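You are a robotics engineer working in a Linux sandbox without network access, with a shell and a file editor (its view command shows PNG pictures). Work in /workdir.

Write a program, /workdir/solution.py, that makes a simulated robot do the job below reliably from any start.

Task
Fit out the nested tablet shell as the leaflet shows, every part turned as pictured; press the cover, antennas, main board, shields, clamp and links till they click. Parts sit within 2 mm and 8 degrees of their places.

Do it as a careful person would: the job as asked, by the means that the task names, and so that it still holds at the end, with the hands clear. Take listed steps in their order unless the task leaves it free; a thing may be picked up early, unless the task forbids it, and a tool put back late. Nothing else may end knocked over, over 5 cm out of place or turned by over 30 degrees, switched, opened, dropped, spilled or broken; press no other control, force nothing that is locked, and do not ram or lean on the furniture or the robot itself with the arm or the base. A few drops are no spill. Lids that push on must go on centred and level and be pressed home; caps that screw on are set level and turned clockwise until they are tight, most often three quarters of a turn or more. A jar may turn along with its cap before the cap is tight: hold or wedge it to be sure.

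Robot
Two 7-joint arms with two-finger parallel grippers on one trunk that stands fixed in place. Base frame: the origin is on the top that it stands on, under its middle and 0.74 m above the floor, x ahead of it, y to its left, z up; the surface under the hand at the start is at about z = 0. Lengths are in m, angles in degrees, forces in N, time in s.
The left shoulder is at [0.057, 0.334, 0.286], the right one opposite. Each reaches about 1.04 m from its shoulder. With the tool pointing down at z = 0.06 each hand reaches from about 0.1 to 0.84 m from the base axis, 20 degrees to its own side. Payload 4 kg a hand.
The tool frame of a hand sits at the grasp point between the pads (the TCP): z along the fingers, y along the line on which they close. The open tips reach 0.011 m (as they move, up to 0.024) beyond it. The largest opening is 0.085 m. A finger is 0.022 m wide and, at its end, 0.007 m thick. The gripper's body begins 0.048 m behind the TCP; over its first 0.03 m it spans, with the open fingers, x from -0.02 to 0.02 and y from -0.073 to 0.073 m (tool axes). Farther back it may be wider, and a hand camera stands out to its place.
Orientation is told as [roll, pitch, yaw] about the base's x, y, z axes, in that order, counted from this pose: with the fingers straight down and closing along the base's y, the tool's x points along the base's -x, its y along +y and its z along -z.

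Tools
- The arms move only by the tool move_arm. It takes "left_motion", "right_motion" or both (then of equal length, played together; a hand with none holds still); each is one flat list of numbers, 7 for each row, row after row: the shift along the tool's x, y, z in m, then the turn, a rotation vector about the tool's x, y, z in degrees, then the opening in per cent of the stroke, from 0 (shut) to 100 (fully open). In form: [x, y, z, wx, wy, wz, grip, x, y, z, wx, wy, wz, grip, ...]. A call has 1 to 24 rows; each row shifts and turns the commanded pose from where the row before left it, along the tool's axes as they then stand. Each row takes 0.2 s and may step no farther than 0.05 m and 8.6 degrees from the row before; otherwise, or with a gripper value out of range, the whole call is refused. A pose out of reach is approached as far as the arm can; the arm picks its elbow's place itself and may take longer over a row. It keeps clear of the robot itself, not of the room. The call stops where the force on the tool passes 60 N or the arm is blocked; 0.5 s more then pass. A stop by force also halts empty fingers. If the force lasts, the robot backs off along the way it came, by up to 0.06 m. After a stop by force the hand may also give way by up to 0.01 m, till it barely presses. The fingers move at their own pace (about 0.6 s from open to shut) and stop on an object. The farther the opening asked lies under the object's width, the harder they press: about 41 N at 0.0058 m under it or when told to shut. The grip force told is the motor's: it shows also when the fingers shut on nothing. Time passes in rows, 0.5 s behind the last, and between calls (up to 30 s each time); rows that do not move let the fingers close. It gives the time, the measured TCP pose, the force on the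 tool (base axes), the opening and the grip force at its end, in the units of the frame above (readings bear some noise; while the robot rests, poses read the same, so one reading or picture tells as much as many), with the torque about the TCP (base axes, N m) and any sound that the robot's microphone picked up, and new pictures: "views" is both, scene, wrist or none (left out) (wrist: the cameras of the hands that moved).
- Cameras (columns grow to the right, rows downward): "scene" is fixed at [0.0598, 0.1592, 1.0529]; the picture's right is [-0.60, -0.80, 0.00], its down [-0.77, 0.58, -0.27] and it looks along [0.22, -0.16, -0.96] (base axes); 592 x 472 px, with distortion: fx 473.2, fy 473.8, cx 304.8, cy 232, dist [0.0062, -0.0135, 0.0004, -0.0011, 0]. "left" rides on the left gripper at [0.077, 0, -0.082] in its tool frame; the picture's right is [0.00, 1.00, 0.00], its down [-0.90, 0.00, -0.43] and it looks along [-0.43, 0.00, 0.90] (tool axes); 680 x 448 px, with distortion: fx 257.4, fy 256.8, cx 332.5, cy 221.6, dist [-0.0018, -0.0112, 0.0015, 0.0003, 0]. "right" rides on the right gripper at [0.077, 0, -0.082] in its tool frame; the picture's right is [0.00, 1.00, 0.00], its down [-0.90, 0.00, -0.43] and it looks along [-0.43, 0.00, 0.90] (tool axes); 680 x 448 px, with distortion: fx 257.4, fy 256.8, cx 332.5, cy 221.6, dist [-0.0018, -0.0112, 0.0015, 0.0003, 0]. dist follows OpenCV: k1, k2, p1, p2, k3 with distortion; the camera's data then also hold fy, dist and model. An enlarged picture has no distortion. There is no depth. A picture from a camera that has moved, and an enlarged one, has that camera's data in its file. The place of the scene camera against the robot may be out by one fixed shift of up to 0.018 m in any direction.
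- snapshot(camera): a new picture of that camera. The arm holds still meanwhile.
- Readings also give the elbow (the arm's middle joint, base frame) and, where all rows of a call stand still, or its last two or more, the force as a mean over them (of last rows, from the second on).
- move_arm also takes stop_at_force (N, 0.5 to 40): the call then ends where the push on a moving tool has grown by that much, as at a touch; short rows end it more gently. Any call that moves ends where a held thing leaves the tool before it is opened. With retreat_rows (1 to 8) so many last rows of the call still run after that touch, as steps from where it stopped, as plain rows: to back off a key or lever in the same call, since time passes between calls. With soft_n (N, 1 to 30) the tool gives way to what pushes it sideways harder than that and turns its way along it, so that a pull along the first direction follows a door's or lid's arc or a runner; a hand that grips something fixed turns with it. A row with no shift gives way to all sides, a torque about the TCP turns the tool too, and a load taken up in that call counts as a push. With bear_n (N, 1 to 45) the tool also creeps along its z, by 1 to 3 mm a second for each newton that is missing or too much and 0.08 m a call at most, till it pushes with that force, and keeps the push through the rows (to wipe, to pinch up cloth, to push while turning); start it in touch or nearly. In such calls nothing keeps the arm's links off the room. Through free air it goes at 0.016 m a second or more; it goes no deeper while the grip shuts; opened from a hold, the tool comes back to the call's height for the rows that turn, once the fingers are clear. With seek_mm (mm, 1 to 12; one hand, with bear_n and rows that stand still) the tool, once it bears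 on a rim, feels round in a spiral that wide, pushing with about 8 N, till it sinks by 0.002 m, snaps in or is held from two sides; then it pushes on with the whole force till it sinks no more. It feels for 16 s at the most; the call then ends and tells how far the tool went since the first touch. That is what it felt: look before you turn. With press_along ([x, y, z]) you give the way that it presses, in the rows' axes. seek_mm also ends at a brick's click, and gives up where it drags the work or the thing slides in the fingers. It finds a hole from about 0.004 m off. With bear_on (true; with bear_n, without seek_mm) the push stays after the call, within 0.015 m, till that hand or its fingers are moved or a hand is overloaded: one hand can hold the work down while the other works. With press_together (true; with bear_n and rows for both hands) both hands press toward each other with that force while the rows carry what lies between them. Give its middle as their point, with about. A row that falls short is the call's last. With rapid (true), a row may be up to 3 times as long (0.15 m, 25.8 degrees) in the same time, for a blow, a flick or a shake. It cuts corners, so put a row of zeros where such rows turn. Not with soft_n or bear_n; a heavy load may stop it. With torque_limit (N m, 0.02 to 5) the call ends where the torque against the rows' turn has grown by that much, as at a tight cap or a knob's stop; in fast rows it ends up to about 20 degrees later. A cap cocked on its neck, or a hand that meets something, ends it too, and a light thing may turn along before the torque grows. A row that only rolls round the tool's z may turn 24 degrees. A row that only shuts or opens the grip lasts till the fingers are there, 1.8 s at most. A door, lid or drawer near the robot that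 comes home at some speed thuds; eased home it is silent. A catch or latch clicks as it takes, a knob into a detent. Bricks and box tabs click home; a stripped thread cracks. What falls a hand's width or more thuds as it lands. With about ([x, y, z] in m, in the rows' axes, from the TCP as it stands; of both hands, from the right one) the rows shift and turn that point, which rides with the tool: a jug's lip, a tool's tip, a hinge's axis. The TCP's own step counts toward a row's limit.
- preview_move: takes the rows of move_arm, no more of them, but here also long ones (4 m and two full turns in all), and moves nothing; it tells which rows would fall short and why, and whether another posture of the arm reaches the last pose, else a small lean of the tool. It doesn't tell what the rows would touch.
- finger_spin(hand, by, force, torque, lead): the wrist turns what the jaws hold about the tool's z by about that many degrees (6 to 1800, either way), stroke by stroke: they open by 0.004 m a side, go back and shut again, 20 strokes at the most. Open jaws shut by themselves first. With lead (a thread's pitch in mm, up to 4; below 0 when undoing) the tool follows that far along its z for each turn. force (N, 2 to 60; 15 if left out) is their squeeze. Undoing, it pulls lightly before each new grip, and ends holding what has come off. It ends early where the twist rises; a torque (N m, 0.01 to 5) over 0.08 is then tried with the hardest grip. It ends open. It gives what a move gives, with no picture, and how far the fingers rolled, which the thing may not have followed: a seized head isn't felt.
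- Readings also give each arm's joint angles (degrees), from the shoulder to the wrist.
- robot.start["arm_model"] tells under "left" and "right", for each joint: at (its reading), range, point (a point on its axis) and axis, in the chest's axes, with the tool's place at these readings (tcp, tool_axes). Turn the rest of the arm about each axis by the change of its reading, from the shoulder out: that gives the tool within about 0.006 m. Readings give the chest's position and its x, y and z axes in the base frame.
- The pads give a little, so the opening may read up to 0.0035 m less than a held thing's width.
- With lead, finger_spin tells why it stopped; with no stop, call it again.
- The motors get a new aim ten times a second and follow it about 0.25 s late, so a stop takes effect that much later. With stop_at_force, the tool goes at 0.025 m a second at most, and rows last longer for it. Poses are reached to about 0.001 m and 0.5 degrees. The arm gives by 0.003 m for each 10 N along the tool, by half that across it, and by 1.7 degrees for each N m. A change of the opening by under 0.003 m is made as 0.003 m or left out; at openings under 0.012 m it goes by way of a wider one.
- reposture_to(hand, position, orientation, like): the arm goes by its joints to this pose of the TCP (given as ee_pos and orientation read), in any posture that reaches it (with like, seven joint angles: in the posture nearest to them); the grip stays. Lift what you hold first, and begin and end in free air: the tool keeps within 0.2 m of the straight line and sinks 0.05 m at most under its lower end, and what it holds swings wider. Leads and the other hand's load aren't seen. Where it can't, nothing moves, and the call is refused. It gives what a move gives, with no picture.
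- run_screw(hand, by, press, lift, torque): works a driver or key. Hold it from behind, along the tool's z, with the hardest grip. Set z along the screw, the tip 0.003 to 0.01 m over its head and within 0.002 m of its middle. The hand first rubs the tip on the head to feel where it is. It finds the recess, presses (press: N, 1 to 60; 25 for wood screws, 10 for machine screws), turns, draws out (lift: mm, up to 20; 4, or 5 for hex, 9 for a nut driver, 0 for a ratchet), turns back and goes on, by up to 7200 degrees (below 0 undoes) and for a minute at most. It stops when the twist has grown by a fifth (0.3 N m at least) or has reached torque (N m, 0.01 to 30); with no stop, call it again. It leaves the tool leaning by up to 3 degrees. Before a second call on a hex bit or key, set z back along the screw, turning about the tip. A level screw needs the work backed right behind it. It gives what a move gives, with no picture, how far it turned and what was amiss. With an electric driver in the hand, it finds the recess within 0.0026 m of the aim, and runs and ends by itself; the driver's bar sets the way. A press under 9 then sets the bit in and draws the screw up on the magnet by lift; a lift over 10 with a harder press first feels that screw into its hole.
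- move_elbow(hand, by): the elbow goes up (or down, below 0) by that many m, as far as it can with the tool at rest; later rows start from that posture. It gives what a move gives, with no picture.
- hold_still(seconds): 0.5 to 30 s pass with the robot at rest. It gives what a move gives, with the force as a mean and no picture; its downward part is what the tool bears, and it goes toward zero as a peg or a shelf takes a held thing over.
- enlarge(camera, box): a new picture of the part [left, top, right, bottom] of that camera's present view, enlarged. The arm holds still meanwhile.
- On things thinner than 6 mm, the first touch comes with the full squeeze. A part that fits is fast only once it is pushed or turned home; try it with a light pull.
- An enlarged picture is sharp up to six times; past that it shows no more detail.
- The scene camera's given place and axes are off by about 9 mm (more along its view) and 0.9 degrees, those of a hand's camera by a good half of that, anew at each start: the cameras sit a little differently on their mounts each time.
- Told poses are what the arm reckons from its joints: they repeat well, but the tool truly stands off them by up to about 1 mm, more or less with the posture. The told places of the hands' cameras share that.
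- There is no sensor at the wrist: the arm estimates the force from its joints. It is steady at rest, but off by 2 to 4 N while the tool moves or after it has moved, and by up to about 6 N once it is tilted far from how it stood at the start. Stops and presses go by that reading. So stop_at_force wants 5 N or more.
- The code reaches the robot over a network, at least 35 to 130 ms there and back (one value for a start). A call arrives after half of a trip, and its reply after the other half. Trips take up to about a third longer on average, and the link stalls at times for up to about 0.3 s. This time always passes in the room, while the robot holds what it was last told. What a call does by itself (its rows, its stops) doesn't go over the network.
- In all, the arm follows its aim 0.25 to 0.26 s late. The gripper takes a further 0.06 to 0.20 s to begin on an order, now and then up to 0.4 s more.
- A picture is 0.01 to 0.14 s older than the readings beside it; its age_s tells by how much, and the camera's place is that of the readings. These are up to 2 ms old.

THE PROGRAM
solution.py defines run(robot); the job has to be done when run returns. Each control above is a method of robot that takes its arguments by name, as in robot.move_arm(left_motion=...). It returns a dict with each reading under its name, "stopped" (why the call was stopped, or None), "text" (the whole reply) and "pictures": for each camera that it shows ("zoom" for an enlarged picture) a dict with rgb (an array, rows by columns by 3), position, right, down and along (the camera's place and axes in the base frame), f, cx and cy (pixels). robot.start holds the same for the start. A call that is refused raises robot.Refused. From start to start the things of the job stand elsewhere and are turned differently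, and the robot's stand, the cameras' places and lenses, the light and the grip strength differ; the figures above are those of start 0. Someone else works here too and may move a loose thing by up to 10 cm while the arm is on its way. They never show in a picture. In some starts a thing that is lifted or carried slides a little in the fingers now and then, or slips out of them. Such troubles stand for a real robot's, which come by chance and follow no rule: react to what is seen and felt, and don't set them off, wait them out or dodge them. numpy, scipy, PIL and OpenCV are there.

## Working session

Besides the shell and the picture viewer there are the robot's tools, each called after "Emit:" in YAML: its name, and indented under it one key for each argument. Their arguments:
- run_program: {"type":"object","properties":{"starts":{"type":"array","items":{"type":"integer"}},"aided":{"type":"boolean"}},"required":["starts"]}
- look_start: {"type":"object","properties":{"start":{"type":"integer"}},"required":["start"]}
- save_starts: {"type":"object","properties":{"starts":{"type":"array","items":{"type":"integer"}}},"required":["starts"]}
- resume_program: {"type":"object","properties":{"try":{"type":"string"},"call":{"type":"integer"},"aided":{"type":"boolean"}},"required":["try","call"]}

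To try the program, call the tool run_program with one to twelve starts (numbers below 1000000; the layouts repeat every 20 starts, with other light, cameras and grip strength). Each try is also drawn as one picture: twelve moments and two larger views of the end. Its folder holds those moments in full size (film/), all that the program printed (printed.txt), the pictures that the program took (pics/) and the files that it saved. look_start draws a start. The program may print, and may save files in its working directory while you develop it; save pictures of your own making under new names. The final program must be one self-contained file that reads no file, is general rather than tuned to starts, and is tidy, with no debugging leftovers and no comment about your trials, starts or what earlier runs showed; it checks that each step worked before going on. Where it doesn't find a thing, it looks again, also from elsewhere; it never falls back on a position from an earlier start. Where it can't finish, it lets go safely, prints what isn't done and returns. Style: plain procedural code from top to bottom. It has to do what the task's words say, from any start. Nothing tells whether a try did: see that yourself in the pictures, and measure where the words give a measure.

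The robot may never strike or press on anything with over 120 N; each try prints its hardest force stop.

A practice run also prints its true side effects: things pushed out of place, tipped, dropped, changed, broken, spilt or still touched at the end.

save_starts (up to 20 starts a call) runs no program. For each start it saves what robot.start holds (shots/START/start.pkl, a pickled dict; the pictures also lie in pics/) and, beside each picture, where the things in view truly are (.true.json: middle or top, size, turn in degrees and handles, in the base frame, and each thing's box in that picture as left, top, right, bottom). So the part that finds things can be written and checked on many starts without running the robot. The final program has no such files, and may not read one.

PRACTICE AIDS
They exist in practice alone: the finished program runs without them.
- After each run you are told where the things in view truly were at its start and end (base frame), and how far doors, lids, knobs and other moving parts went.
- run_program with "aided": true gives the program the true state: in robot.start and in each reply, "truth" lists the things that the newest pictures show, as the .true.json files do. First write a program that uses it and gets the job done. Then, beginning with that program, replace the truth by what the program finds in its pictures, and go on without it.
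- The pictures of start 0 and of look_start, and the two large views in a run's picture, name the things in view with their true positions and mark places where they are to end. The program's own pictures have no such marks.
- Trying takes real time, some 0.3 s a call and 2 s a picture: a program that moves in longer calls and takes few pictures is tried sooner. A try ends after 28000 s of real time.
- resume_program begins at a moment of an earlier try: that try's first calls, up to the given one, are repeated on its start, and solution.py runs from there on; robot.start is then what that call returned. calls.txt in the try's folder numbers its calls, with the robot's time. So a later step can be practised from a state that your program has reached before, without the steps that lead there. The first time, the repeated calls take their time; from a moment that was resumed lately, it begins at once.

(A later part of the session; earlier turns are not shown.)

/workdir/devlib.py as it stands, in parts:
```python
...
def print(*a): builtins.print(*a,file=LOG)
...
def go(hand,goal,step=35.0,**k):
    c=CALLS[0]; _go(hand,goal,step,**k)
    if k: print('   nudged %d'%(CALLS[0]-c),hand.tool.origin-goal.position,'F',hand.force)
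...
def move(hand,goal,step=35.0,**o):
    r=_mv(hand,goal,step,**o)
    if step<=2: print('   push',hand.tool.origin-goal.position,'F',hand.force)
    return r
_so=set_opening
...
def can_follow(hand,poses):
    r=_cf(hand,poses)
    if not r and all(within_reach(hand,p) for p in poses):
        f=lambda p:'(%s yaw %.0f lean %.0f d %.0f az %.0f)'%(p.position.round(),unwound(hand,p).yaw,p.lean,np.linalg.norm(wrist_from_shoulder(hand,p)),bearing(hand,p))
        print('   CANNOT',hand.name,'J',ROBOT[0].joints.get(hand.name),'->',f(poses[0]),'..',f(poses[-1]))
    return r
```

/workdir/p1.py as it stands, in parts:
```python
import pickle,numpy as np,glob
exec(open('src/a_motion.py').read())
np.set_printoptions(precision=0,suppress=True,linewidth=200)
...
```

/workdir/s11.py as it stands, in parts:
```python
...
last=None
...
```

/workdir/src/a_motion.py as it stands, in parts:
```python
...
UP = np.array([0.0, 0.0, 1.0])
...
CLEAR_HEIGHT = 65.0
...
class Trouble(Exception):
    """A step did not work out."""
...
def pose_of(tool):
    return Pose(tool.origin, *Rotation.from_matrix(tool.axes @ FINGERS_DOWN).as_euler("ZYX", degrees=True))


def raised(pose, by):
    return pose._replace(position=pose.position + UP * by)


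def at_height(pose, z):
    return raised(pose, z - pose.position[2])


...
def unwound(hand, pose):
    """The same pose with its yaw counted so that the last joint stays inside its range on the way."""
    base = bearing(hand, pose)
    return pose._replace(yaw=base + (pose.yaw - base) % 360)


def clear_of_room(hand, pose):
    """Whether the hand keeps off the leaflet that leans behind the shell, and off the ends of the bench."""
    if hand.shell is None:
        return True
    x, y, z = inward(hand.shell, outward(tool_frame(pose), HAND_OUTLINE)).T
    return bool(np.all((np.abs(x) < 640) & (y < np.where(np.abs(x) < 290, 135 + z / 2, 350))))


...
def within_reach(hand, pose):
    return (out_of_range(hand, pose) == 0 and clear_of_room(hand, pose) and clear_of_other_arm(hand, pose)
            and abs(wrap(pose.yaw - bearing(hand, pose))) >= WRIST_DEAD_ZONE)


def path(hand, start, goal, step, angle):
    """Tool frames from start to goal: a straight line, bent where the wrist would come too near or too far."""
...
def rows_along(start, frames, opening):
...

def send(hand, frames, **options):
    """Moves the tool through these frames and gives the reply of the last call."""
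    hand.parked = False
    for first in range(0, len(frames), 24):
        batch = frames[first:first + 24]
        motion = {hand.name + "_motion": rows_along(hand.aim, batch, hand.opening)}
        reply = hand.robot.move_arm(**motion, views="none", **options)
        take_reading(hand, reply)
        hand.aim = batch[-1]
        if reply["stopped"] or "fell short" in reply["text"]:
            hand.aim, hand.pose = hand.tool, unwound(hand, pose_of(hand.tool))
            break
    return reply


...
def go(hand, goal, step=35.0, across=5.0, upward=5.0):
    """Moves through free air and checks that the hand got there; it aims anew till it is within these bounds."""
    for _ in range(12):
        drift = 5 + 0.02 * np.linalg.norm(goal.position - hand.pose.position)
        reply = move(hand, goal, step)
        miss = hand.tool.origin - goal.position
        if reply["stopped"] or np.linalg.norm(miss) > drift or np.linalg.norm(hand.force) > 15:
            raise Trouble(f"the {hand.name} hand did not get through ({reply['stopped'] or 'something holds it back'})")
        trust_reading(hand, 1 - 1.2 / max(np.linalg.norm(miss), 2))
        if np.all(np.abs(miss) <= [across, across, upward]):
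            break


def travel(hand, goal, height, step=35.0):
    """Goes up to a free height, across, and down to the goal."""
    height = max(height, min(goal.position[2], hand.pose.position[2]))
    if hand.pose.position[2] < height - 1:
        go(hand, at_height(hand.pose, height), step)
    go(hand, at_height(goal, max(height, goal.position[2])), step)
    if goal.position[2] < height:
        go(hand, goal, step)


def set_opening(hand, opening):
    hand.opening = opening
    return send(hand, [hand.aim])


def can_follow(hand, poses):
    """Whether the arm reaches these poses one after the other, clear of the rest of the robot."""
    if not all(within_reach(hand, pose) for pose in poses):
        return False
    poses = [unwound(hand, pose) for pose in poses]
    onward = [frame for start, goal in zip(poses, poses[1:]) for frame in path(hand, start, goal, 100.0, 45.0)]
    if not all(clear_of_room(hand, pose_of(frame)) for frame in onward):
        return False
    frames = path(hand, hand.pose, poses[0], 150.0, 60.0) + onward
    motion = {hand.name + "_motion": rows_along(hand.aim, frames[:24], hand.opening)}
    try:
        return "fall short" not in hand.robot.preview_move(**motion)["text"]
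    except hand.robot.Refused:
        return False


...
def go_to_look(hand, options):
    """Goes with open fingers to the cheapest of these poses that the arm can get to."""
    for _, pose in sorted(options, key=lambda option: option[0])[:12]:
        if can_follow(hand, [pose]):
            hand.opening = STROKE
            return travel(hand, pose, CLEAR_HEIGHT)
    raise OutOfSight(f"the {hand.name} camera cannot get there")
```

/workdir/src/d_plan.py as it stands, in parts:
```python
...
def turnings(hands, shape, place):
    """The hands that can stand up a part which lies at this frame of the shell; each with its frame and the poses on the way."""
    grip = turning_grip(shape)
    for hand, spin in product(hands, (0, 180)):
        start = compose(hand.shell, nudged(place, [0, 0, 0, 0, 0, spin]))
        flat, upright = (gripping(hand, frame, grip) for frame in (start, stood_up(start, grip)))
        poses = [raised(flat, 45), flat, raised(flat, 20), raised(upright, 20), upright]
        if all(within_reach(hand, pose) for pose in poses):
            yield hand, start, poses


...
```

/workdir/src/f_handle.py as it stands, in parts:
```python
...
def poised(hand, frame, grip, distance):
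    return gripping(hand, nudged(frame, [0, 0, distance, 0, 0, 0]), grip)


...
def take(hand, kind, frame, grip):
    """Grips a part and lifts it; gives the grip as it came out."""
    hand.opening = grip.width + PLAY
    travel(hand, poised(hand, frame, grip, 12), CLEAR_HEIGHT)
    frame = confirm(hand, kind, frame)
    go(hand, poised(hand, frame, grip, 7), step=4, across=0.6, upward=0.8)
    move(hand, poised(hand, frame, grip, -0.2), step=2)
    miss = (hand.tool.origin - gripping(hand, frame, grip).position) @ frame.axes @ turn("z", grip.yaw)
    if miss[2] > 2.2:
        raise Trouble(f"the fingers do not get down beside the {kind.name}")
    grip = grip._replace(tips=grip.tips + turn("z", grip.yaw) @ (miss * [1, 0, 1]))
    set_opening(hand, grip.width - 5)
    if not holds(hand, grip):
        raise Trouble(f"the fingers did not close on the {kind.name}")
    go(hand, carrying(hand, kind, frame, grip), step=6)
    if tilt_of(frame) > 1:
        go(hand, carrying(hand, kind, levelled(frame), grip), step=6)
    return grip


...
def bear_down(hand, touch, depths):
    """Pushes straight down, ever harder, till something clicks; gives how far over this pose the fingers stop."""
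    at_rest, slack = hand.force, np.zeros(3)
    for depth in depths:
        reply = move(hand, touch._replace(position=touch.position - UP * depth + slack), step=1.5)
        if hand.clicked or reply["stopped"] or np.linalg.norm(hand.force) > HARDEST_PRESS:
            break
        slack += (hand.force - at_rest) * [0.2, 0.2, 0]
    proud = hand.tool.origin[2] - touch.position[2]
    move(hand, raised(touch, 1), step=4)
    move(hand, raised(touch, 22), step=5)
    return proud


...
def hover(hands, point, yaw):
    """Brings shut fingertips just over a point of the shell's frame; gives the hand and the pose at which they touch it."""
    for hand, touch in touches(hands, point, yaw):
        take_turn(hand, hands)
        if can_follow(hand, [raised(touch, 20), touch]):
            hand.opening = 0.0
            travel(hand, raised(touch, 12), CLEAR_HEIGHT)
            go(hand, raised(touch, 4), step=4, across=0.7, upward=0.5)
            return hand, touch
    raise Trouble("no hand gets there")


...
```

```bash
cd /workdir && cat src/g_run.py devlib.py
```

```text
# ---------------------------------------------------------------- the job

TRIES = 30


def misplacement(kind, frame, goal):
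    """How far the worst corner of a part lies from where it belongs, seen from above."""
    error = level_frame(*inward(goal, frame.origin)[:2], 0, turn_from(kind, goal, frame))
    outline = corners(kind.size[0] / 2, kind.size[1] / 2)
    return np.abs(outward(error, outline) - outline).max()


def choose_carry(job, seat, place):
    """The cheapest carry that an arm can follow, if any; its hand has the bench to itself afterwards."""
    for carry in plan(job, seat, place)[:12]:
        hand = carry.hand
        take_turn(hand, job.hands)
        start, goal = (gripping(hand, compose(hand.shell, end), carry.grip) for end in (carry.start, carry.goal))
        if can_follow(hand, [raised(start, 30), start, raised(start, 20), raised(goal, 20), goal]):
            return carry
    return None


def look_at(job, seat, place):
    """Examines a part, if it can with the hand that will take it; gives that hand, its posture and its frame in the shell."""
    kind = seat.kind
    lookers = [(hand, hand.pose.yaw) for hand in sorted(job.hands, key=lambda hand: hand.parked)]
    carry = misplacement(kind, place, frame_of(seat)) > 4 and choose_carry(job, seat, place)
    if carry:
        lookers.insert(0, (carry.hand, yaw_of(compose(carry.hand.shell, carry.start)) + carry.grip.yaw))
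    for hand, yaw in lookers:
        try:
            take_turn(hand, job.hands)
            shape, frame = examine(hand, kind, compose(hand.shell, place), yaw, job.relief)
        except OutOfSight:
            continue
        place = relative(hand.shell, frame)
        if any(twin.kind is kind and misplacement(kind, place, frame_of(twin)) < 2.5 and place.origin[2] < twin.level + 2.5
               for twin in job.fitted):
            raise Missing(f"that {kind.name} is the one that is fitted already")
        if on_stand(shape, place):
            note_stand(job, seat, place)
        return hand, *(side_up(job, shape, place) if kind is KEYS else (shape, place))
    raise Missing(f"no camera gets over the {kind.name}")


def side_up(job, shape, place):
    """The posture and frame of the keys, which look alike from above and below. They tumble about their long side,
    so they are upside down if they point the other way than they should after all the turns that the hands gave them."""
    along = yaw_of(place) + 90 * (shape is not KEYS)
    swing = 0 if job.heading is None else wrap(along - job.heading)
    if shape is KEYS and abs(swing) < 110:
        job.heading = along
        return shape, place
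    job.heading = along + 180 * (abs(swing) > 90)
    return (postures(KEYS)[1], nudged(place, [0, 0, 0, 0, 0, 90])) if shape is KEYS else (shape, place)


def note_stand(job, seat, place):
    """Notes the stand that a part lies on; whatever else was taken to lie there lies elsewhere."""
    former = job.stands.pop(seat, None)
    for other, stand in list(job.stands.items()):
        if other not in job.fitted and overlap(seat.kind, place, other.kind, stand):
            del job.stands[other]
            if other.kind is seat.kind and former:
                job.stands[other] = former
    job.stands[seat] = place
    job.relief = bench_relief(job, seat)


def carry_on(job, seat, looker, carry):
    """Carries a part that has just been examined; gives the frame at which it was let go."""
    hand, start = carry.hand, compose(carry.hand.shell, carry.start)
    job.failed.append(carry)
    if hand is not looker:
        guess = nudged(start, carry.kind.slant)
        shape, seen = examine(hand, seat.kind, guess, yaw_of(start) + carry.grip.yaw, job.relief)
        if shape is not seat.kind or misplacement(shape, seen, guess) > 6:
            raise Trouble(f"the two cameras disagree on the {shape.name}")
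        start = compose(aligned(shape, seen, guess), relative(guess, start))
    grip = take(hand, carry.kind, start, carry.grip)
    job.failed.clear()
    try:
        set_down(hand, carry.kind, carry.goal, grip)
    finally:
        if job.heading is not None:
            job.heading += hand.pose.yaw - yaw_of(start) - grip.yaw
    return carry.goal


def in_seat(hand, seat, place):
    """Whether a part that the hand has just looked at lies in its seat."""
    if misplacement(seat.kind, place, frame_of(seat)) > 4:
        return False
    return misplacement(seat.kind, relative(sight_shell(hand), compose(hand.shell, place)), frame_of(seat)) < 1.6


def bring_nearer(job, seat, hand, place):
    """Slides a part into a seat that is close by, or carries it, or else makes room for the fingers; gives its new frame."""
    kind, goal = seat.kind, frame_of(seat)
    if misplacement(kind, place, goal) < 9 and job.attempts["slide"] < 2:
        job.attempts["slide"] += 1
    elif carry := len(job.failed) < 3 and choose_carry(job, seat, place):
        goal = carry_on(job, seat, hand, carry)
        job.attempts.clear()
        return goal
    else:
        goal = roomier_place(job, seat, place)
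        job.slides.append(goal)
        job.failed.clear()
    drag(job.hands, kind, place, goal, job.relief)
    return goal


def advance(job, seat, hand, shape, place):
    """Takes the next step with a part that the hand has just examined; gives where it lies then, or None once it is home."""
    if shape is not seat.kind:
        bay = turning_seat(job, shape)
        if misplacement(shape, place, frame_of(bay)) > 4:
            place = bring_nearer(job, bay, hand, place)
        if misplacement(shape, place, frame_of(bay)) > 4:
            return place
        return turn_over(job.hands, shape, aligned(shape, levelled(place), frame_of(bay)))
    if in_seat(hand, seat, place) and job.attempts["press"] <= job.attempts["slide"]:
        job.attempts["press"] += 1
        return None if press(job.hands, seat) else frame_of(seat)
    return bring_nearer(job, seat, hand, place)


def fit_one(job, seat, place):
    """Finds a part, from this place on, brings it into its seat and presses it home, trying anew after each mishap.
    Tells whether all went smoothly."""
    places = search(job, seat, place and place.origin)
    job.relief, job.failed, job.slides, job.attempts, job.heading = bench_relief(job, seat), [], [], Counter(), None
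    for hand in job.hands:
        hand.clicked = False
    smooth = True
    for _ in range(TRIES):
        try:
            place = place or next(places, None)
            if place is None:
                break
            place = advance(job, seat, *look_at(job, seat, place))
            if place is None:
                job.fitted.append(seat)
                return smooth
            places = search(job, seat, place.origin)
        except Missing as trouble:
            print(f"{trouble}; looking elsewhere")
            place, smooth, job.heading = None, False, None if smooth else job.heading
        except Trouble as trouble:
            print(f"{trouble}; trying again")
            hand = min(job.hands, key=lambda each: each.parked)
            place, places, smooth = None, search(job, seat, inward(hand.shell, hand.tool.origin)), False
            let_go(hand)
    raise Trouble(f"the {seat.kind.name} could not be fitted")


def lies_on(upper, lower):
    apart = np.abs([upper.x - lower.x, upper.y - lower.y])
    return upper.level > lower.level and np.all(2 * apart < np.add(upper.kind.size, lower.kind.size)[:2])


def recheck(job):
    """Makes sure that the earlier parts which merely lie in their brackets, with nothing on them, are still there."""
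    for seat in job.fitted[:-1]:
        if seat.press is None and not any(lies_on(other, seat) for other in job.fitted):
            job.fitted.remove(seat)
            fit_one(job, seat, frame_of(seat))


def run(robot):
    hands = [make_hand(robot, name) for name in ("left", "right")]
    job = SimpleNamespace(hands=hands, mats=[], stands={}, fitted=[],
                          relief=None, failed=[], slides=[], attempts=Counter(), heading=None)
    try:
        find_shell(hands)
        find_stands(job)
        for seat in SEATS:
            if not fit_one(job, seat, job.stands.get(seat)) or seat is SEATS[-1]:
                recheck(job)
        print("All parts are fitted.")
    except (Trouble, robot.Refused) as trouble:
        print(f"Stopped: {trouble}. Not done:", ", ".join(seat.kind.name for seat in SEATS if seat not in job.fitted))
    for hand in sorted(hands, key=lambda each: each.parked):
        try:
            let_go(hand)
            park(hand)
        except (Trouble, robot.Refused) as trouble:
            print(f"The {hand.name} hand stays where it is: {trouble}")

import pickle,time,os,traceback,builtins
cv2.setNumThreads(1)
LOG=open('log.txt','w',buffering=1); JL=open('joints.txt','w',buffering=1)
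def print(*a): builtins.print(*a,file=LOG)
np.set_printoptions(precision=2,suppress=True,linewidth=200)
KN={'kitted charging board':CHARGING_BOARD,'vibration motor':MOTOR,'headphone jack':JACK,'volume key block':KEYS,'rear camera':REAR_CAMERA,'front camera':FRONT_CAMERA,'battery cell':CELL,'speaker box':SPEAKER,'port cover':COVER,'ribbon clamp':CLAMP,'main board':MAIN_BOARD,'large shield':LARGE_SHIELD,'small shield':SMALL_SHIELD,'antenna':ANTENNA,'battery link':LINK}
def plain(o):
    if isinstance(o,Frame): return ('#F',tuple(o))
    if isinstance(o,Pose): return ('#P',tuple(o))
    if isinstance(o,SimpleNamespace): return ('#N',{k:plain(v) for k,v in vars(o).items() if k!='robot'})
    return o
def unplain(o):
    if isinstance(o,tuple) and len(o)==2 and isinstance(o[0],str) and o[0][0]=='#':
        return Frame(*o[1]) if o[0]=='#F' else Pose(*o[1]) if o[0]=='#P' else SimpleNamespace(**{k:unplain(v) for k,v in o[1].items()})
    return o
CALLS=[0]; ROBOT=[None]; T0=time.time()
def save_job(job,name):
    pickle.dump(dict(calls=CALLS[0],hands=[plain(h) for h in job.hands],fitted=[SEATS.index(s) for s in job.fitted],
        mats=[tuple(m) for m in job.mats],stands={SEATS.index(s):tuple(f) for s,f in job.stands.items()}),open(name,'wb')); print('STATE',name,'after call',CALLS[0],'real %.0fs cpu %.0fs'%(time.time()-T0,time.process_time()))
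def load_job(robot,name):
    d=pickle.load(open(name,'rb')); hands=[unplain(h) for h in d['hands']]; CALLS[0]=d['calls']
    for h in hands: h.robot=robot
    return SimpleNamespace(hands=hands,fitted=[SEATS[n] for n in d['fitted']],failed=[],mats=[Frame(*m) for m in d.get('mats',[])],stands={SEATS[n]:Frame(*f) for n,f in d.get('stands',{}).items()})
class Spy:
    def __init__(s,robot): s.r=robot; s.start=robot.start; s.Refused=robot.Refused; s.last=None; s.truth=None; ROBOT[0]=s; s.joints={}
    def __getattr__(s,n):
        f=getattr(s.r,n)
        def g(**k):
            CALLS[0]+=1
            try: r=f(**k)
            except s.Refused as e: print('   ## REFUSED',CALLS[0],n,e); raise
            if n in('reposture_to','move_elbow'): print('   elbow',n,k['hand'],s.joints.get(k['hand']),'->',r[k['hand']+'_joint angles'],'t=%.0f'%r['time'],r['stopped'] or '')
            s.last=r
            s.joints.update({h:r[h+'_joint angles'] for h in ('left','right') if h+'_joint angles' in r})
            for h in ('left','right'):
                if n=='move_arm' and h+'_motion' in k: builtins.print(CALLS[0],h,*r[h+'_ee_pos'],*r[h+'_orientation'],*r[h+'_joint angles'],*r[h+'_elbow'],file=JL)
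            if r.get('truth'): s.truth=r['truth']
            extra=[l for l in r['text'].split('\n') if not l.startswith(('left','right','time','chest','stops so far')) and l.strip()] if n in('move_arm','hold_still') else []
            if n=='preview_move' and 'fall short' in r['text']: extra=[r['text'][r['text'].find('(row'):][:70]]
            if extra or r.get('stopped'): print('   ##',CALLS[0],n,'t=%.0f'%r.get('time',0),extra)
            return r
        return g
def overlay(v,kind,F,col=(255,0,255)):
    im=v.image.copy()
    p,n,d=edges_of(kind); eye=inward(F,v.camera.origin)
    p=p-np.outer(d*(np.sum((eye-p)*n,-1)>0),UP)
    for q in project(v,outward(F,p)): cv2.circle(im,(int(round(q[0]*8)),int(round(q[1]*8))),8,col,-1,cv2.LINE_AA,3)
    return im
NF=[0]; KEEP=[]
def record(tag,kind,views,F,**more):
    n=NF[0]; NF[0]+=1
    truth=[t for t in ROBOT[0].truth or [] if t['name'] in KN and KN[t['name']].name==kind.name]
    pickle.dump(dict(tag=tag,kind=kind.name,views=[plain(v) for v in views],F=tuple(F),truth=truth,**more),open('rec%03d.pkl'%n,'wb'))
    ims=[overlay(v,kind,F) for v in views]; ims=[cv2.resize(i,(i.shape[1]*400//i.shape[0],400)) for i in ims]
    cv2.imwrite('rec%03d.jpg'%n,np.hstack(ims)[...,::-1])
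    return n,truth
_cv=close_view
def close_view(hand,points):
    KEEP.append(_cv(hand,points)); del KEEP[:-2]; return KEEP[-1]
_fib=fit_in_both; TRIED=[]
def fit_in_both(*a,**k):
    r=_fib(*a,**k)
    if not k: TRIED.append(r)
    return r
_rg=recognise
def recognise(views,kind,guess,shell,relief):
    del TRIED[:]; r=None
    try: r=_rg(views,kind,guess,shell,relief); return r
    finally:
        shape,F=r or (kind,max(TRIED,key=lambda t:t[0])[1]); s=max(TRIED,key=lambda t:t[0]-0.2*np.linalg.norm(t[1].origin-F.origin))[0]
        n,truth=record('exam',shape,views,F,guess=tuple(guess),shell=tuple(shell)); P=relative(shell,F)
        mid=outward(F,UP*shape.size[2]/2); t=min(truth,key=lambda t:np.linalg.norm(np.array(t['centre'])*1000-mid),default=None)
        print('   exam#%d %s sup %.2f/%d'%(n,min(JOB[0].hands,key=lambda h:h.parked).name[0],s,len(TRIED)),'NONE' if not r else '' if shape is kind else 'DOWN' if shape.size[0]>shape.size[2] else 'SIDE',P.origin[:2].round(1),'z %.1f yaw %.0f tilt %.1f'%(F.origin[2],yaw_of(P),tilt_of(F)),'moved %.1f'%np.linalg.norm((F.origin-guess.origin)[:2]),
              *(['| true',(np.array(t['centre'])*1000-mid).round(1),'tilt',t['tilt'],'yaw',t['yaw']] if t else []))
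_to=turn_over
def turn_over(hands,shape,place):
    print('  TURN'); r=_to(hands,shape,place); return r
_su=stand_up
def stand_up(hands,shape,place):
    r=_su(hands,shape,place); h=min(hands,key=lambda h:h.parked); v=view_of(h,shape,compose(h.shell,r),14)
    n,truth=record('stood',shape,[v],compose(h.shell,r)); print('   stood#%d'%n,[(inward(compose(h.shell,r),np.array(t['centre'])*1000).round(1),t['tilt']) for t in truth]); return r
_co=confirm
def confirm(hand,kind,frame):
    try: r=_co(hand,kind,frame); return r
    finally:
        F,s=fit_part(KEEP[-1],kind,frame,2.5,2.0); n,_=record('conf',kind,KEEP[-1:],F); print('   conf#%d sup %.2f'%(n,s),relative(frame,F).origin[:2])
_go=go
def go(hand,goal,step=35.0,**k):
    c=CALLS[0]; _go(hand,goal,step,**k)
    if k: print('   nudged %d'%(CALLS[0]-c),hand.tool.origin-goal.position,'F',hand.force)
_mv=move
def move(hand,goal,step=35.0,**o):
    r=_mv(hand,goal,step,**o)
    if step<=2: print('   push',hand.tool.origin-goal.position,'F',hand.force)
    return r
_so=set_opening
def set_opening(hand,o):
    r=_so(hand,o); print('   open %.1f gap %.1f sq %.1f'%(o,hand.gap,hand.squeeze),'F',hand.force,'t=%.1f'%r['time']); return r
_fb=find_bosses
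def find_bosses(view,shell,search):
    r=_fb(view,shell,search)
    if search<10: BOS[:]=list(r[0])
    return r
BOS=[]
_ss=sight_shell
def sight_shell(hand):
    S=_ss(hand); here=inward(hand.shell,hand.tool.origin)*[1,1,0]
    print('   shell',len(BOS),inward(hand.shell,outward(S,here))-here,'%.2f'%yaw_of(relative(hand.shell,S))); LASTSHELL[:]=[S]; return S
LASTSHELL=[]
_take=take
def take(hand,kind,frame,g):
    print('  carry',hand.name,'grip',g.yaw,g.lean,g.tips,'drop %.1f'%g.drop,*(['SLANT %.0f'%np.linalg.norm(kind.slant[3:])] if any(kind.slant) else []),'d %.0f'%np.linalg.norm(wrist_from_shoulder(hand,gripping(hand,frame,g))))
    return _take(hand,kind,frame,g)
DROPS={}; STEP=[0]
_sd=set_down
def set_down(hand,kind,goal,grip):
    if not any(np.allclose(goal.origin,frame_of(s).origin) and s.kind.name==kind.name for s in SEATS): print('  REST',goal.origin,'%.0f'%yaw_of(goal))
    if DROPS.get(STEP[0]):
        yaw0=hand.pose.yaw; share=DROPS[STEP[0]].pop(0); end=unwound(hand,carrying(hand,kind,compose(hand.shell,goal),grip))
        frames=path(hand,hand.pose,end,18,7.5); k=int(share*len(frames)); tail=frames[max(k-8,0):k+3]
        if k>8: send(hand,frames[:k-8])
        rows=rows_along(hand.aim,tail,hand.opening); hand.opening=grip.width+3
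        for n in range(min(k,8),len(tail)): rows[7*n+6]=100*hand.opening/STROKE
        take_reading(hand,hand.robot.move_arm(**{hand.name+'_motion':rows},views='none'))
        hand.aim,hand.pose=hand.tool,unwound(hand,pose_of(hand.tool)); hand.squeeze=0
        print('   turned by %.0f'%(hand.pose.yaw-yaw0)); raise Trouble('DEV DROP at %.2f'%share)
    return _sd(hand,kind,goal,grip)
_ch=check_hold
def check_hold(hand,kind,grip):
    F=held_frame(hand,grip)
    try: r=_ch(hand,kind,grip)
    finally: n,_=record('hold',kind,KEEP[-1:],held_frame(hand,grip),grip=tuple(grip))
    v=KEEP[-1]; al=turn('z',grip.yaw)[:,0]; s,d=max((edge_support(v,kind,held_frame(hand,grip._replace(tips=grip.tips+al*x))),x) for x in np.arange(-5,5.1,0.25))
    print('  SLID' if abs(d)>1.3 or s<0.45 else '   hold',n,d,'sup0 %.2f sup %.2f'%(edge_support(v,kind,held_frame(hand,grip)),s),'gap %.1f'%hand.gap); return r
_is=in_seat
def in_seat(hand,seat,place):
    del LASTSHELL[:]; r=_is(hand,seat,place); frame=compose(hand.shell,place)
    if LASTSHELL: e=relative(frame_of(seat),relative(LASTSHELL[0],frame)); print('  INSEAT' if r else '  OFFSEAT',e.origin,'%.1f'%yaw_of(e),'tilt %.1f'%tilt_of(e))
    return r
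_pr=press
def press(hands,seat):
    r=_pr(hands,seat); print('  HOME' if r else '  NOT HOME'); return r
def show_truth(robot,kind,shell):
    for t in robot.truth or []:
        if KN.get(t['name']) is kind: print('   TRUTH',t['name'],inward(shell,np.array(t['centre'])*1000)[:2],t['yaw'],'tilt',t['tilt'],t['foot_top_z'])
_fo=fit_one; UPTO=[19]
FLIP=set(); RE=[False]; NORE=[False]
def fit_one(job,seat,place):
    n=SEATS.index(seat); JOB[:]=[job]
    if RE[0]: print('  RECHECK',n)
    else:
        save_job(job,'j%02d.pkl'%n); STEP[0]=n
        if n>=UPTO[0]: raise Trouble('dev stop')
        print('=====',n,seat.kind.name)
    try:
        if n in FLIP and not RE[0]:
            job.relief,job.failed,job.slides,job.attempts=bench_relief(job,seat),[],[],Counter()
            hand,_,place=look_at(job,seat,place); shape=postures(seat.kind)[1]; ts=turning_seat(job,shape)
            if seat.kind.size[0]>seat.kind.size[1]: place=nudged(place,[0,0,seat.kind.skirt*0,0,0,90])
            carry=choose_carry(job,ts,place); carry=carry._replace(start=carry.start)
            start=compose(carry.hand.shell,carry.start); set_down(carry.hand,shape,carry.goal,take(carry.hand,shape,start,carry.grip))
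            place=turn_over(job.hands,shape,carry.goal); print('  PREFLIPPED')
        return _fo(job,seat,place) or NORE[0]
    except Trouble as e:
        if not GO_ON: raise
        print('  GAVE UP',e); job.fitted.append(seat); return True
    finally: show_truth(ROBOT[0],seat.kind,job.hands[0].shell)
_re=recheck
def recheck(job):
    RE[0]=True
    try: _re(job)
    finally: RE[0]=False
_dr=drag
def drag(hands,kind,frame,goal,relief):
    print('  DRAG',(goal.origin-frame.origin)[:2].round(0),'%.0f'%wrap(yaw_of(goal)-yaw_of(frame),kind.period or 1)); _dr(hands,kind,frame,goal,relief)
_ho=hover
def hover(hands,point,yaw):
    h,t=_ho(hands,point,yaw); print('   hover',h.name,'lean',t.lean); return h,t
_sup=side_up
def side_up(job,shape,place):
    h=job.heading; r=_sup(job,shape,place)
    if h is not None and (shape is not KEYS or abs(wrap(yaw_of(place)-h))>10): print('  KEYS expect %.0f see %.0f'%(wrap(h),yaw_of(place)),'FLIPPED' if r[0] is not shape else '')
    return r
JOB=[]; GO_ON=False
_run=run
def dev_run(robot,state=None,upto=19,drop=0.0,tries=8,go_on=False,skip=(),norecheck=False,flip=(),lost=None,often=()):
    global TRIES,GO_ON
    robot=Spy(robot); UPTO[0]=upto; TRIES=tries; GO_ON=go_on; NORE[0]=norecheck; FLIP.update(flip)
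    rng=np.random.default_rng(int(abs(sum(robot.start['left_ee_pos']))*1e4)+upto)
    for n in range(19):
        if rng.random()<(0.9 if n in often else drop) and n not in skip: DROPS[n]=[rng.uniform(0.05,0.98)**1.3]
    try:
        if state:
            job=load_job(robot,'/workdir/runs/'+state)
            if not job.stands: find_stands(job)
            if lost:
                for h in job.hands:
                    take_reading(h,robot.start); h.aim=h.tool; h.pose=unwound(h,pose_of(h.tool)); h.parked=h.tool.origin[2]>440
                let_go(min(job.hands,key=lambda h:h.parked)); fit_one(job,SEATS[len(job.fitted)],level_frame(*lost))
            for seat in SEATS[len(job.fitted):]:
                try:
                    if not fit_one(job,seat,job.stands.get(seat)) or seat is SEATS[-1]: recheck(job)
                except Trouble as e: print('Stopped',e); break
        else: _run(robot)
        if JOB and len(JOB[0].fitted)==19:
            for h,v,_,_ in overlook(JOB[0].hands,0,0,125,0)[:1]: cv2.imwrite('end.jpg',close_view(h,outward(h.shell,corners(125,80))).image[...,::-1])
        print('END real %.0fs'%(time.time()-T0))
    except Exception: print('CRASH',traceback.format_exc())
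_ov=overlook; NO=[0]
def overlook(hands,x,y,half,yaw):
    r=_ov(hands,x,y,half,yaw)
    if r:
        pickle.dump(dict(pics=[(plain(h),plain(v),m,hf) for h,v,m,hf in r],truth=ROBOT[0].truth,step=STEP[0]),open('over%02d.pkl'%NO[0],'wb'))
        print('   over#%d'%NO[0],r[0][0].name,'at %.0f %.0f'%(x,y),'z %.0f'%r[0][0].pose.position[2]); NO[0]+=1
    return r
_ac=adjust_camera
def adjust_camera(hand,sightings):
    m=_ac(hand,sightings); print('   calib',hand.name,len(sightings),len(sightings[-1][1]),'yaw %.0f z %.0f miss %.3f'%(hand.pose.yaw,hand.pose.position[2],m),hand.shell.origin[:2],'%.2f'%yaw_of(hand.shell)); return m
_cf=can_follow
def can_follow(hand,poses):
    r=_cf(hand,poses)
    if not r and all(within_reach(hand,p) for p in poses):
        f=lambda p:'(%s yaw %.0f lean %.0f d %.0f az %.0f)'%(p.position.round(),unwound(hand,p).yaw,p.lean,np.linalg.norm(wrist_from_shoulder(hand,p)),bearing(hand,p))
        print('   CANNOT',hand.name,'J',ROBOT[0].joints.get(hand.name),'->',f(poses[0]),'..',f(poses[-1]))
    return r
```

```bash
cd /workdir && cat exp/short.py; ls runs/049_start144; cat runs/049_start144/log.txt | cut -c1-600 | head -40; grep -rh "out of reach\|fell short" runs/*/calls.txt runs/*/log.txt runs/*/printed.txt 2>/dev/null | cut -c1-200 | sed 's/[0-9.-]\+/N/g' | sort | uniq -c | sort -rn | head
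```

```text
def run(robot):
    robot=Spy(robot); job=load_job(robot,'/workdir/runs/048_start144/j02.pkl')
    for h in job.hands:
        take_reading(h,robot.start); h.aim=h.tool; h.pose=unwound(h,pose_of(h.tool))
    h=job.hands[0]; h.opening=36.0
    job.relief=bench_relief(job,SEATS[2]); shape=postures(SPEAKER)[1]; bay=turning_seat(job,shape)
    for hand,start,poses in turnings(job.hands,shape,frame_of(bay)):
        print(hand.name,[ (p.position.round(),round(unwound(hand,p).yaw),round(p.lean),round(bearing(hand,p))) for p in poses], h.pose)
        goal=at_height(poses[0],65)
        fr=path(h,h.pose,unwound(h,goal),35,7.5); print(len(fr),[np.round(pose_of(f)[1:3]) for f in fr[::3]])
        print(robot.preview_move(left_motion=rows_along(h.aim,fr[:24],36))['text'][:600])
        r=move(h,goal); print(r['text']); print(r['stopped'])
        print(robot.hold_still(seconds=1)['text'])
        break
calls.txt
film
film.png
joints.txt
log.txt
printed.txt
solution.py
left [(array([229.,  98.,  78.]), 232, 66, -91), (array([229.,  98.,  33.]), 232, 66, -91), (array([229.,  98.,  53.]), 232, 66, -91), (array([245., 118.,  59.]), 232, -24, -24), (array([245., 118.,  39.]), 232, -24, -24)] Pose(position=array([239.5, 111.2,  64.6]), yaw=np.float64(142.09999999999997), lean=np.float64(-0.39999999999998787), roll=np.float64(0.2000000000000003))
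15 [array([148.,   4.]), array([166.,  17.]), array([-176.,   30.]), array([-158.,   44.]), array([-140.,   57.])]
   ## 234 preview_move t=0 ["(row 12: the arm would meet the robot's body; short by 0.001 m and 7.0"]
left hand would fall short: row 12, 13, 14, 15 (row 12: the arm would meet the robot's body; short by 0.001 m and 7.0 degrees; another posture of the arm reaches the last pose)
time: 432.5
left_ee_pos: [0.2315, 0.1013, 0.0656]
left_orientation: [0.2, 49.0, -151.2]
left_contact_force: [0.6, 0.9, 1.7]
left_moment: [-0.03, 0.5, 0.12]
left_finger_gap: 0.0361
left_gripper_force: 0.1
left_joint angles: [99.8, 45.6, 5.9, 126.9, 48.1, 50.4, -168.9]
left_elbow: [0.0138, 0.0319, 0.58]
left hand out of reach, approached as far as the arm can: row 12 (row 12: the arm would meet the robot's body; short by 0.001 m and 7.0 degrees)
right_ee_pos: [0.4625, -0.4042, 0.4805]
right_orientation: [-0.1, -0.3, -180.0]
right_contact_force: [-1.6, 2.2, -1.5]
right_moment: [-0.19, -0.23, -0.01]
right_finger_gap: 0.0
right_gripper_force: 33.9
right_joint angles: [-10.0, 15.5, 1.2, 56.2, -0.4, 108.7, 11.0]
right_elbow: [0.17, -0.3551, 0.6911]
left joints allow a turn about the tool's z of: [360.0, 0.0]
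chest position: [-0.0001, 0.0, 0.2858]
chest axes: [[1.0, 0.0, 0.0], [0.0, 1.0, 0.0], [0.0, 0.0, 1.0]]
None
time: 434.0
left_ee_pos: [0.2316, 0.1015, 0.0656]
left_orientation: [0.2, 49.0, -151.2]
left_contact_force: [0.6, 0.8, 1.8]
left_mean force: [0.61, 1.01, 1.82]
left_moment: [-0.01, 0.5, 0.14]
left_finger_gap: 0.0361
left_gripper_force: 0.1
left_joint angles: [99.8, 45.6, 5.9, 127.0, 48.2, 50.4, -168.9]
left_elbow: [0.0138, 0.0319, 0.58]
right_ee_pos: [0.4625, -0.4042, 0.4805]
right_orientation: [-0.1, -0.3, -180.0]
right_contact_force: [-1.7, 2.4, -1.4]
right_mean force: [-1.62, 2.4, -1.52]
      1 left hand out of reach, approached as far as the arm can: row N (row N: the arm would meet the robot's body; short by N m and N degrees)
```

```bash
cd /workdir; cat lg2.sh sh.sh; df -h . | tail -1; du -sh runs
```

```text
#!/bin/bash
python3 lg.py "$@" | sed 's/ [0-9]*:[lr]\(-\?[0-9]\+\)\?\b//g; s/DEV DROP at /D/g; s/GAVE UP could not be fitted/GAVEUP/g; s/what looks like is something else/else/g; s/do not get down beside /notdown/g; s/did not close on /noclose/g; s/the \(left\|right\) hand did not get through (something holds it back)/heldback/g; s/the \(left\|right\) hand did not get through (stopped in[^>]*/stopped/g; s/\.\]/]/g; s/\. / /g; s/held thing left the tool/SLIP/g' | tr -s ' \n' | grep -v '^ *$' | grep -v '^ *[0-9]*: [lr][-0-9]* <D0.[0-9]*> [lr][-0-9]* ok *$' | cut -c1-${W:-230}
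#!/bin/bash
# sh.sh RUN_START STEP [maxlines]: log of one step
awk -v n=$2 '/^=====/{on=($2==n)} on' runs/$1*/log.txt | grep -v "stops so far: 1'\]\|^STATE\|TRUTH" | sed 's/; the commanded pose is now the measured one//; s/  */ /g' | cut -c1-${4:-150} | head -${3:-30}
/dev/vda        252G   28G   54G  34% /
26G	runs
```

```bash
cd /workdir && cp -r src bak_src_049 && python3 - <<'E'
import re
p='src/a_motion.py'; s=open(p).read()
s=s.replace('''def send(hand, frames, **options):
    """Moves the tool through these frames and gives the reply of the last call."""
''','''def send(hand, frames, **options):
    """Moves the tool through these frames; gives the reason if it stops short."""
''')
s=s.replace('''        if reply["stopped"] or "fell short" in reply["text"]:
            hand.aim, hand.pose = hand.tool, unwound(hand, pose_of(hand.tool))
            break
    return reply
''','''        if reply["stopped"] or "out of reach" in reply["text"]:
            hand.aim, hand.pose = hand.tool, unwound(hand, pose_of(hand.tool))
            return reply["stopped"] or "out of reach"
    return None
''')
s=s.replace('''        reply = move(hand, goal, step)
        miss = hand.tool.origin - goal.position
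        if reply["stopped"] or np.linalg.norm(miss) > drift or np.linalg.norm(hand.force) > 15:
            raise Trouble(f"the {hand.name} hand did not get through ({reply['stopped'] or 'something holds it back'})")
''','''        stopped = move(hand, goal, step)
        miss = hand.tool.origin - goal.position
        if stopped or np.linalg.norm(miss) > drift or np.linalg.norm(hand.force) > 15:
            raise Trouble(f"the {hand.name} hand did not get through ({stopped or 'something holds it back'})")
''')
s=s.replace('''def travel(hand, goal, height, step=35.0):
    """Goes up to a free height, across, and down to the goal."""
    height = max(height, min(goal.position[2], hand.pose.position[2]))
    if hand.pose.position[2] < height - 1:
        go(hand, at_height(hand.pose, height), step)
    go(hand, at_height(goal, max(height, goal.position[2])), step)
    if goal.position[2] < height:
        go(hand, goal, step)
''','''def stages(hand, goal, height):
    """The poses on the way to a goal: up to a free height, across, and down."""
    height = max(height, min(goal.position[2], hand.pose.position[2]))
    return ([at_height(hand.pose, height)] * int(hand.pose.position[2] < height - 1)
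            + [at_height(goal, height)] * int(goal.position[2] < height) + [goal])


def travel(hand, goal, height=CLEAR_HEIGHT):
    for pose in stages(hand, goal, height):
        go(hand, pose)
''')
s=s.replace('''    hand.opening = opening
    return send(hand, [hand.aim])
''','''    hand.opening = opening
    send(hand, [hand.aim])
''')
s=s.replace('''    """Whether the arm reaches these poses one after the other, clear of the rest of the robot."""
    if not all(within_reach(hand, pose) for pose in poses):
        return False
    poses = [unwound(hand, pose) for pose in poses]
    onward = [frame for start, goal in zip(poses, poses[1:]) for frame in path(hand, start, goal, 100.0, 45.0)]
    if not all(clear_of_room(hand, pose_of(frame)) for frame in onward):
        return False
    frames = path(hand, hand.pose, poses[0], 150.0, 60.0) + onward
    motion = {hand.name + "_motion": rows_along(hand.aim, frames[:24], hand.opening)}
''','''    """Whether the arm can travel to the first of these poses and go on through the others, clear of the rest of the robot."""
    def frames_through(poses, coarseness):
        poses = [unwound(hand, pose) for pose in poses]
        return [frame for start, goal in zip(poses, poses[1:])
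                for frame in path(hand, start, goal, 35 * coarseness, 7.5 * coarseness)]

    if not (all(within_reach(hand, pose) for pose in poses)
            and all(clear_of_room(hand, pose_of(frame)) for frame in frames_through(poses, 4))):
        return False
    for coarseness in (1, 2, 3, 5, 8):
        frames = frames_through([hand.pose, *stages(hand, poses[0], CLEAR_HEIGHT), *poses[1:]], coarseness)
        if len(frames) <= 24:
            break
    motion = {hand.name + "_motion": rows_along(hand.aim, frames[:24], hand.opening)}
''')
s=s.replace("return travel(hand, pose, CLEAR_HEIGHT)","return travel(hand, pose)")
open(p,'w').write(s)
p='src/f_handle.py'; s=open(p).read()
s=s.replace("travel(hand, poised(hand, frame, grip, 12), CLEAR_HEIGHT)","travel(hand, poised(hand, frame, grip, 12))")
s=s.replace("travel(hand, raised(touch, 12), CLEAR_HEIGHT)","travel(hand, raised(touch, 12))")
s=s.replace('''        reply = move(hand, touch._replace(position=touch.position - UP * depth + slack), step=1.5)
        if hand.clicked or reply["stopped"] or''','''        stopped = move(hand, touch._replace(position=touch.position - UP * depth + slack), step=1.5)
        if hand.clicked or stopped or''')
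s=s.replace("if can_follow(hand, [raised(touch, 20), touch]):","if can_follow(hand, [touch]):")
open(p,'w').write(s)
p='src/d_plan.py'; s=open(p).read()
s=s.replace("poses = [raised(flat, 45), flat, raised(flat, 20), raised(upright, 20), upright]","poses = [flat, raised(flat, 20), raised(upright, 20), upright]")
open(p,'w').write(s)
p='src/g_run.py'; s=open(p).read()
s=s.replace("[raised(start, 30), start, raised(start, 20), raised(goal, 20), goal]","[start, raised(start, 20), raised(goal, 20), goal]")
open(p,'w').write(s)
p='devlib.py'; s=open(p).read()
s=s.replace('''    r=_so(hand,o); print('   open %.1f gap %.1f sq %.1f'%(o,hand.gap,hand.squeeze),'F',hand.force,'t=%.1f'%r['time']); return r''','''    _so(hand,o); print('   open %.1f gap %.1f sq %.1f'%(o,hand.gap,hand.squeeze),'F',hand.force,'t=%.1f'%ROBOT[0].last['time'])''')
s=s.replace('''if not l.startswith(('left','right','time','chest','stops so far')) and l.strip()]''','''if ('out of reach' in l or not l.startswith(('left','right','time','chest','stops so far'))) and l.strip()]''')
open(p,'w').write(s)
E
grep -n "reply\b" src/*.py | grep -v "take_reading\|reply\[hand" ; grep -n "travel(" src/*.py devlib.py; cat src/*.py > solution.py; python3 -c "import solution"
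```

```text
src/a_motion.py:158:    hand.clicked |= "snap" in reply["text"] or "click" in reply["text"]
src/a_motion.py:243:        reply = hand.robot.move_arm(**motion, views="none", **options)
src/a_motion.py:246:        if reply["stopped"] or "out of reach" in reply["text"]:
src/a_motion.py:248:            return reply["stopped"] or "out of reach"
src/a_motion.py:287:def travel(hand, goal, height=CLEAR_HEIGHT):
src/a_motion.py:440:            return travel(hand, pose)
src/b_shell.py:122:                travel(hand, above, 90.0)
src/b_shell.py:142:            travel(hand, pose, 250.0)
src/f_handle.py:29:    travel(hand, poised(hand, frame, grip, 12))
src/f_handle.py:120:            travel(hand, raised(touch, 12))
```

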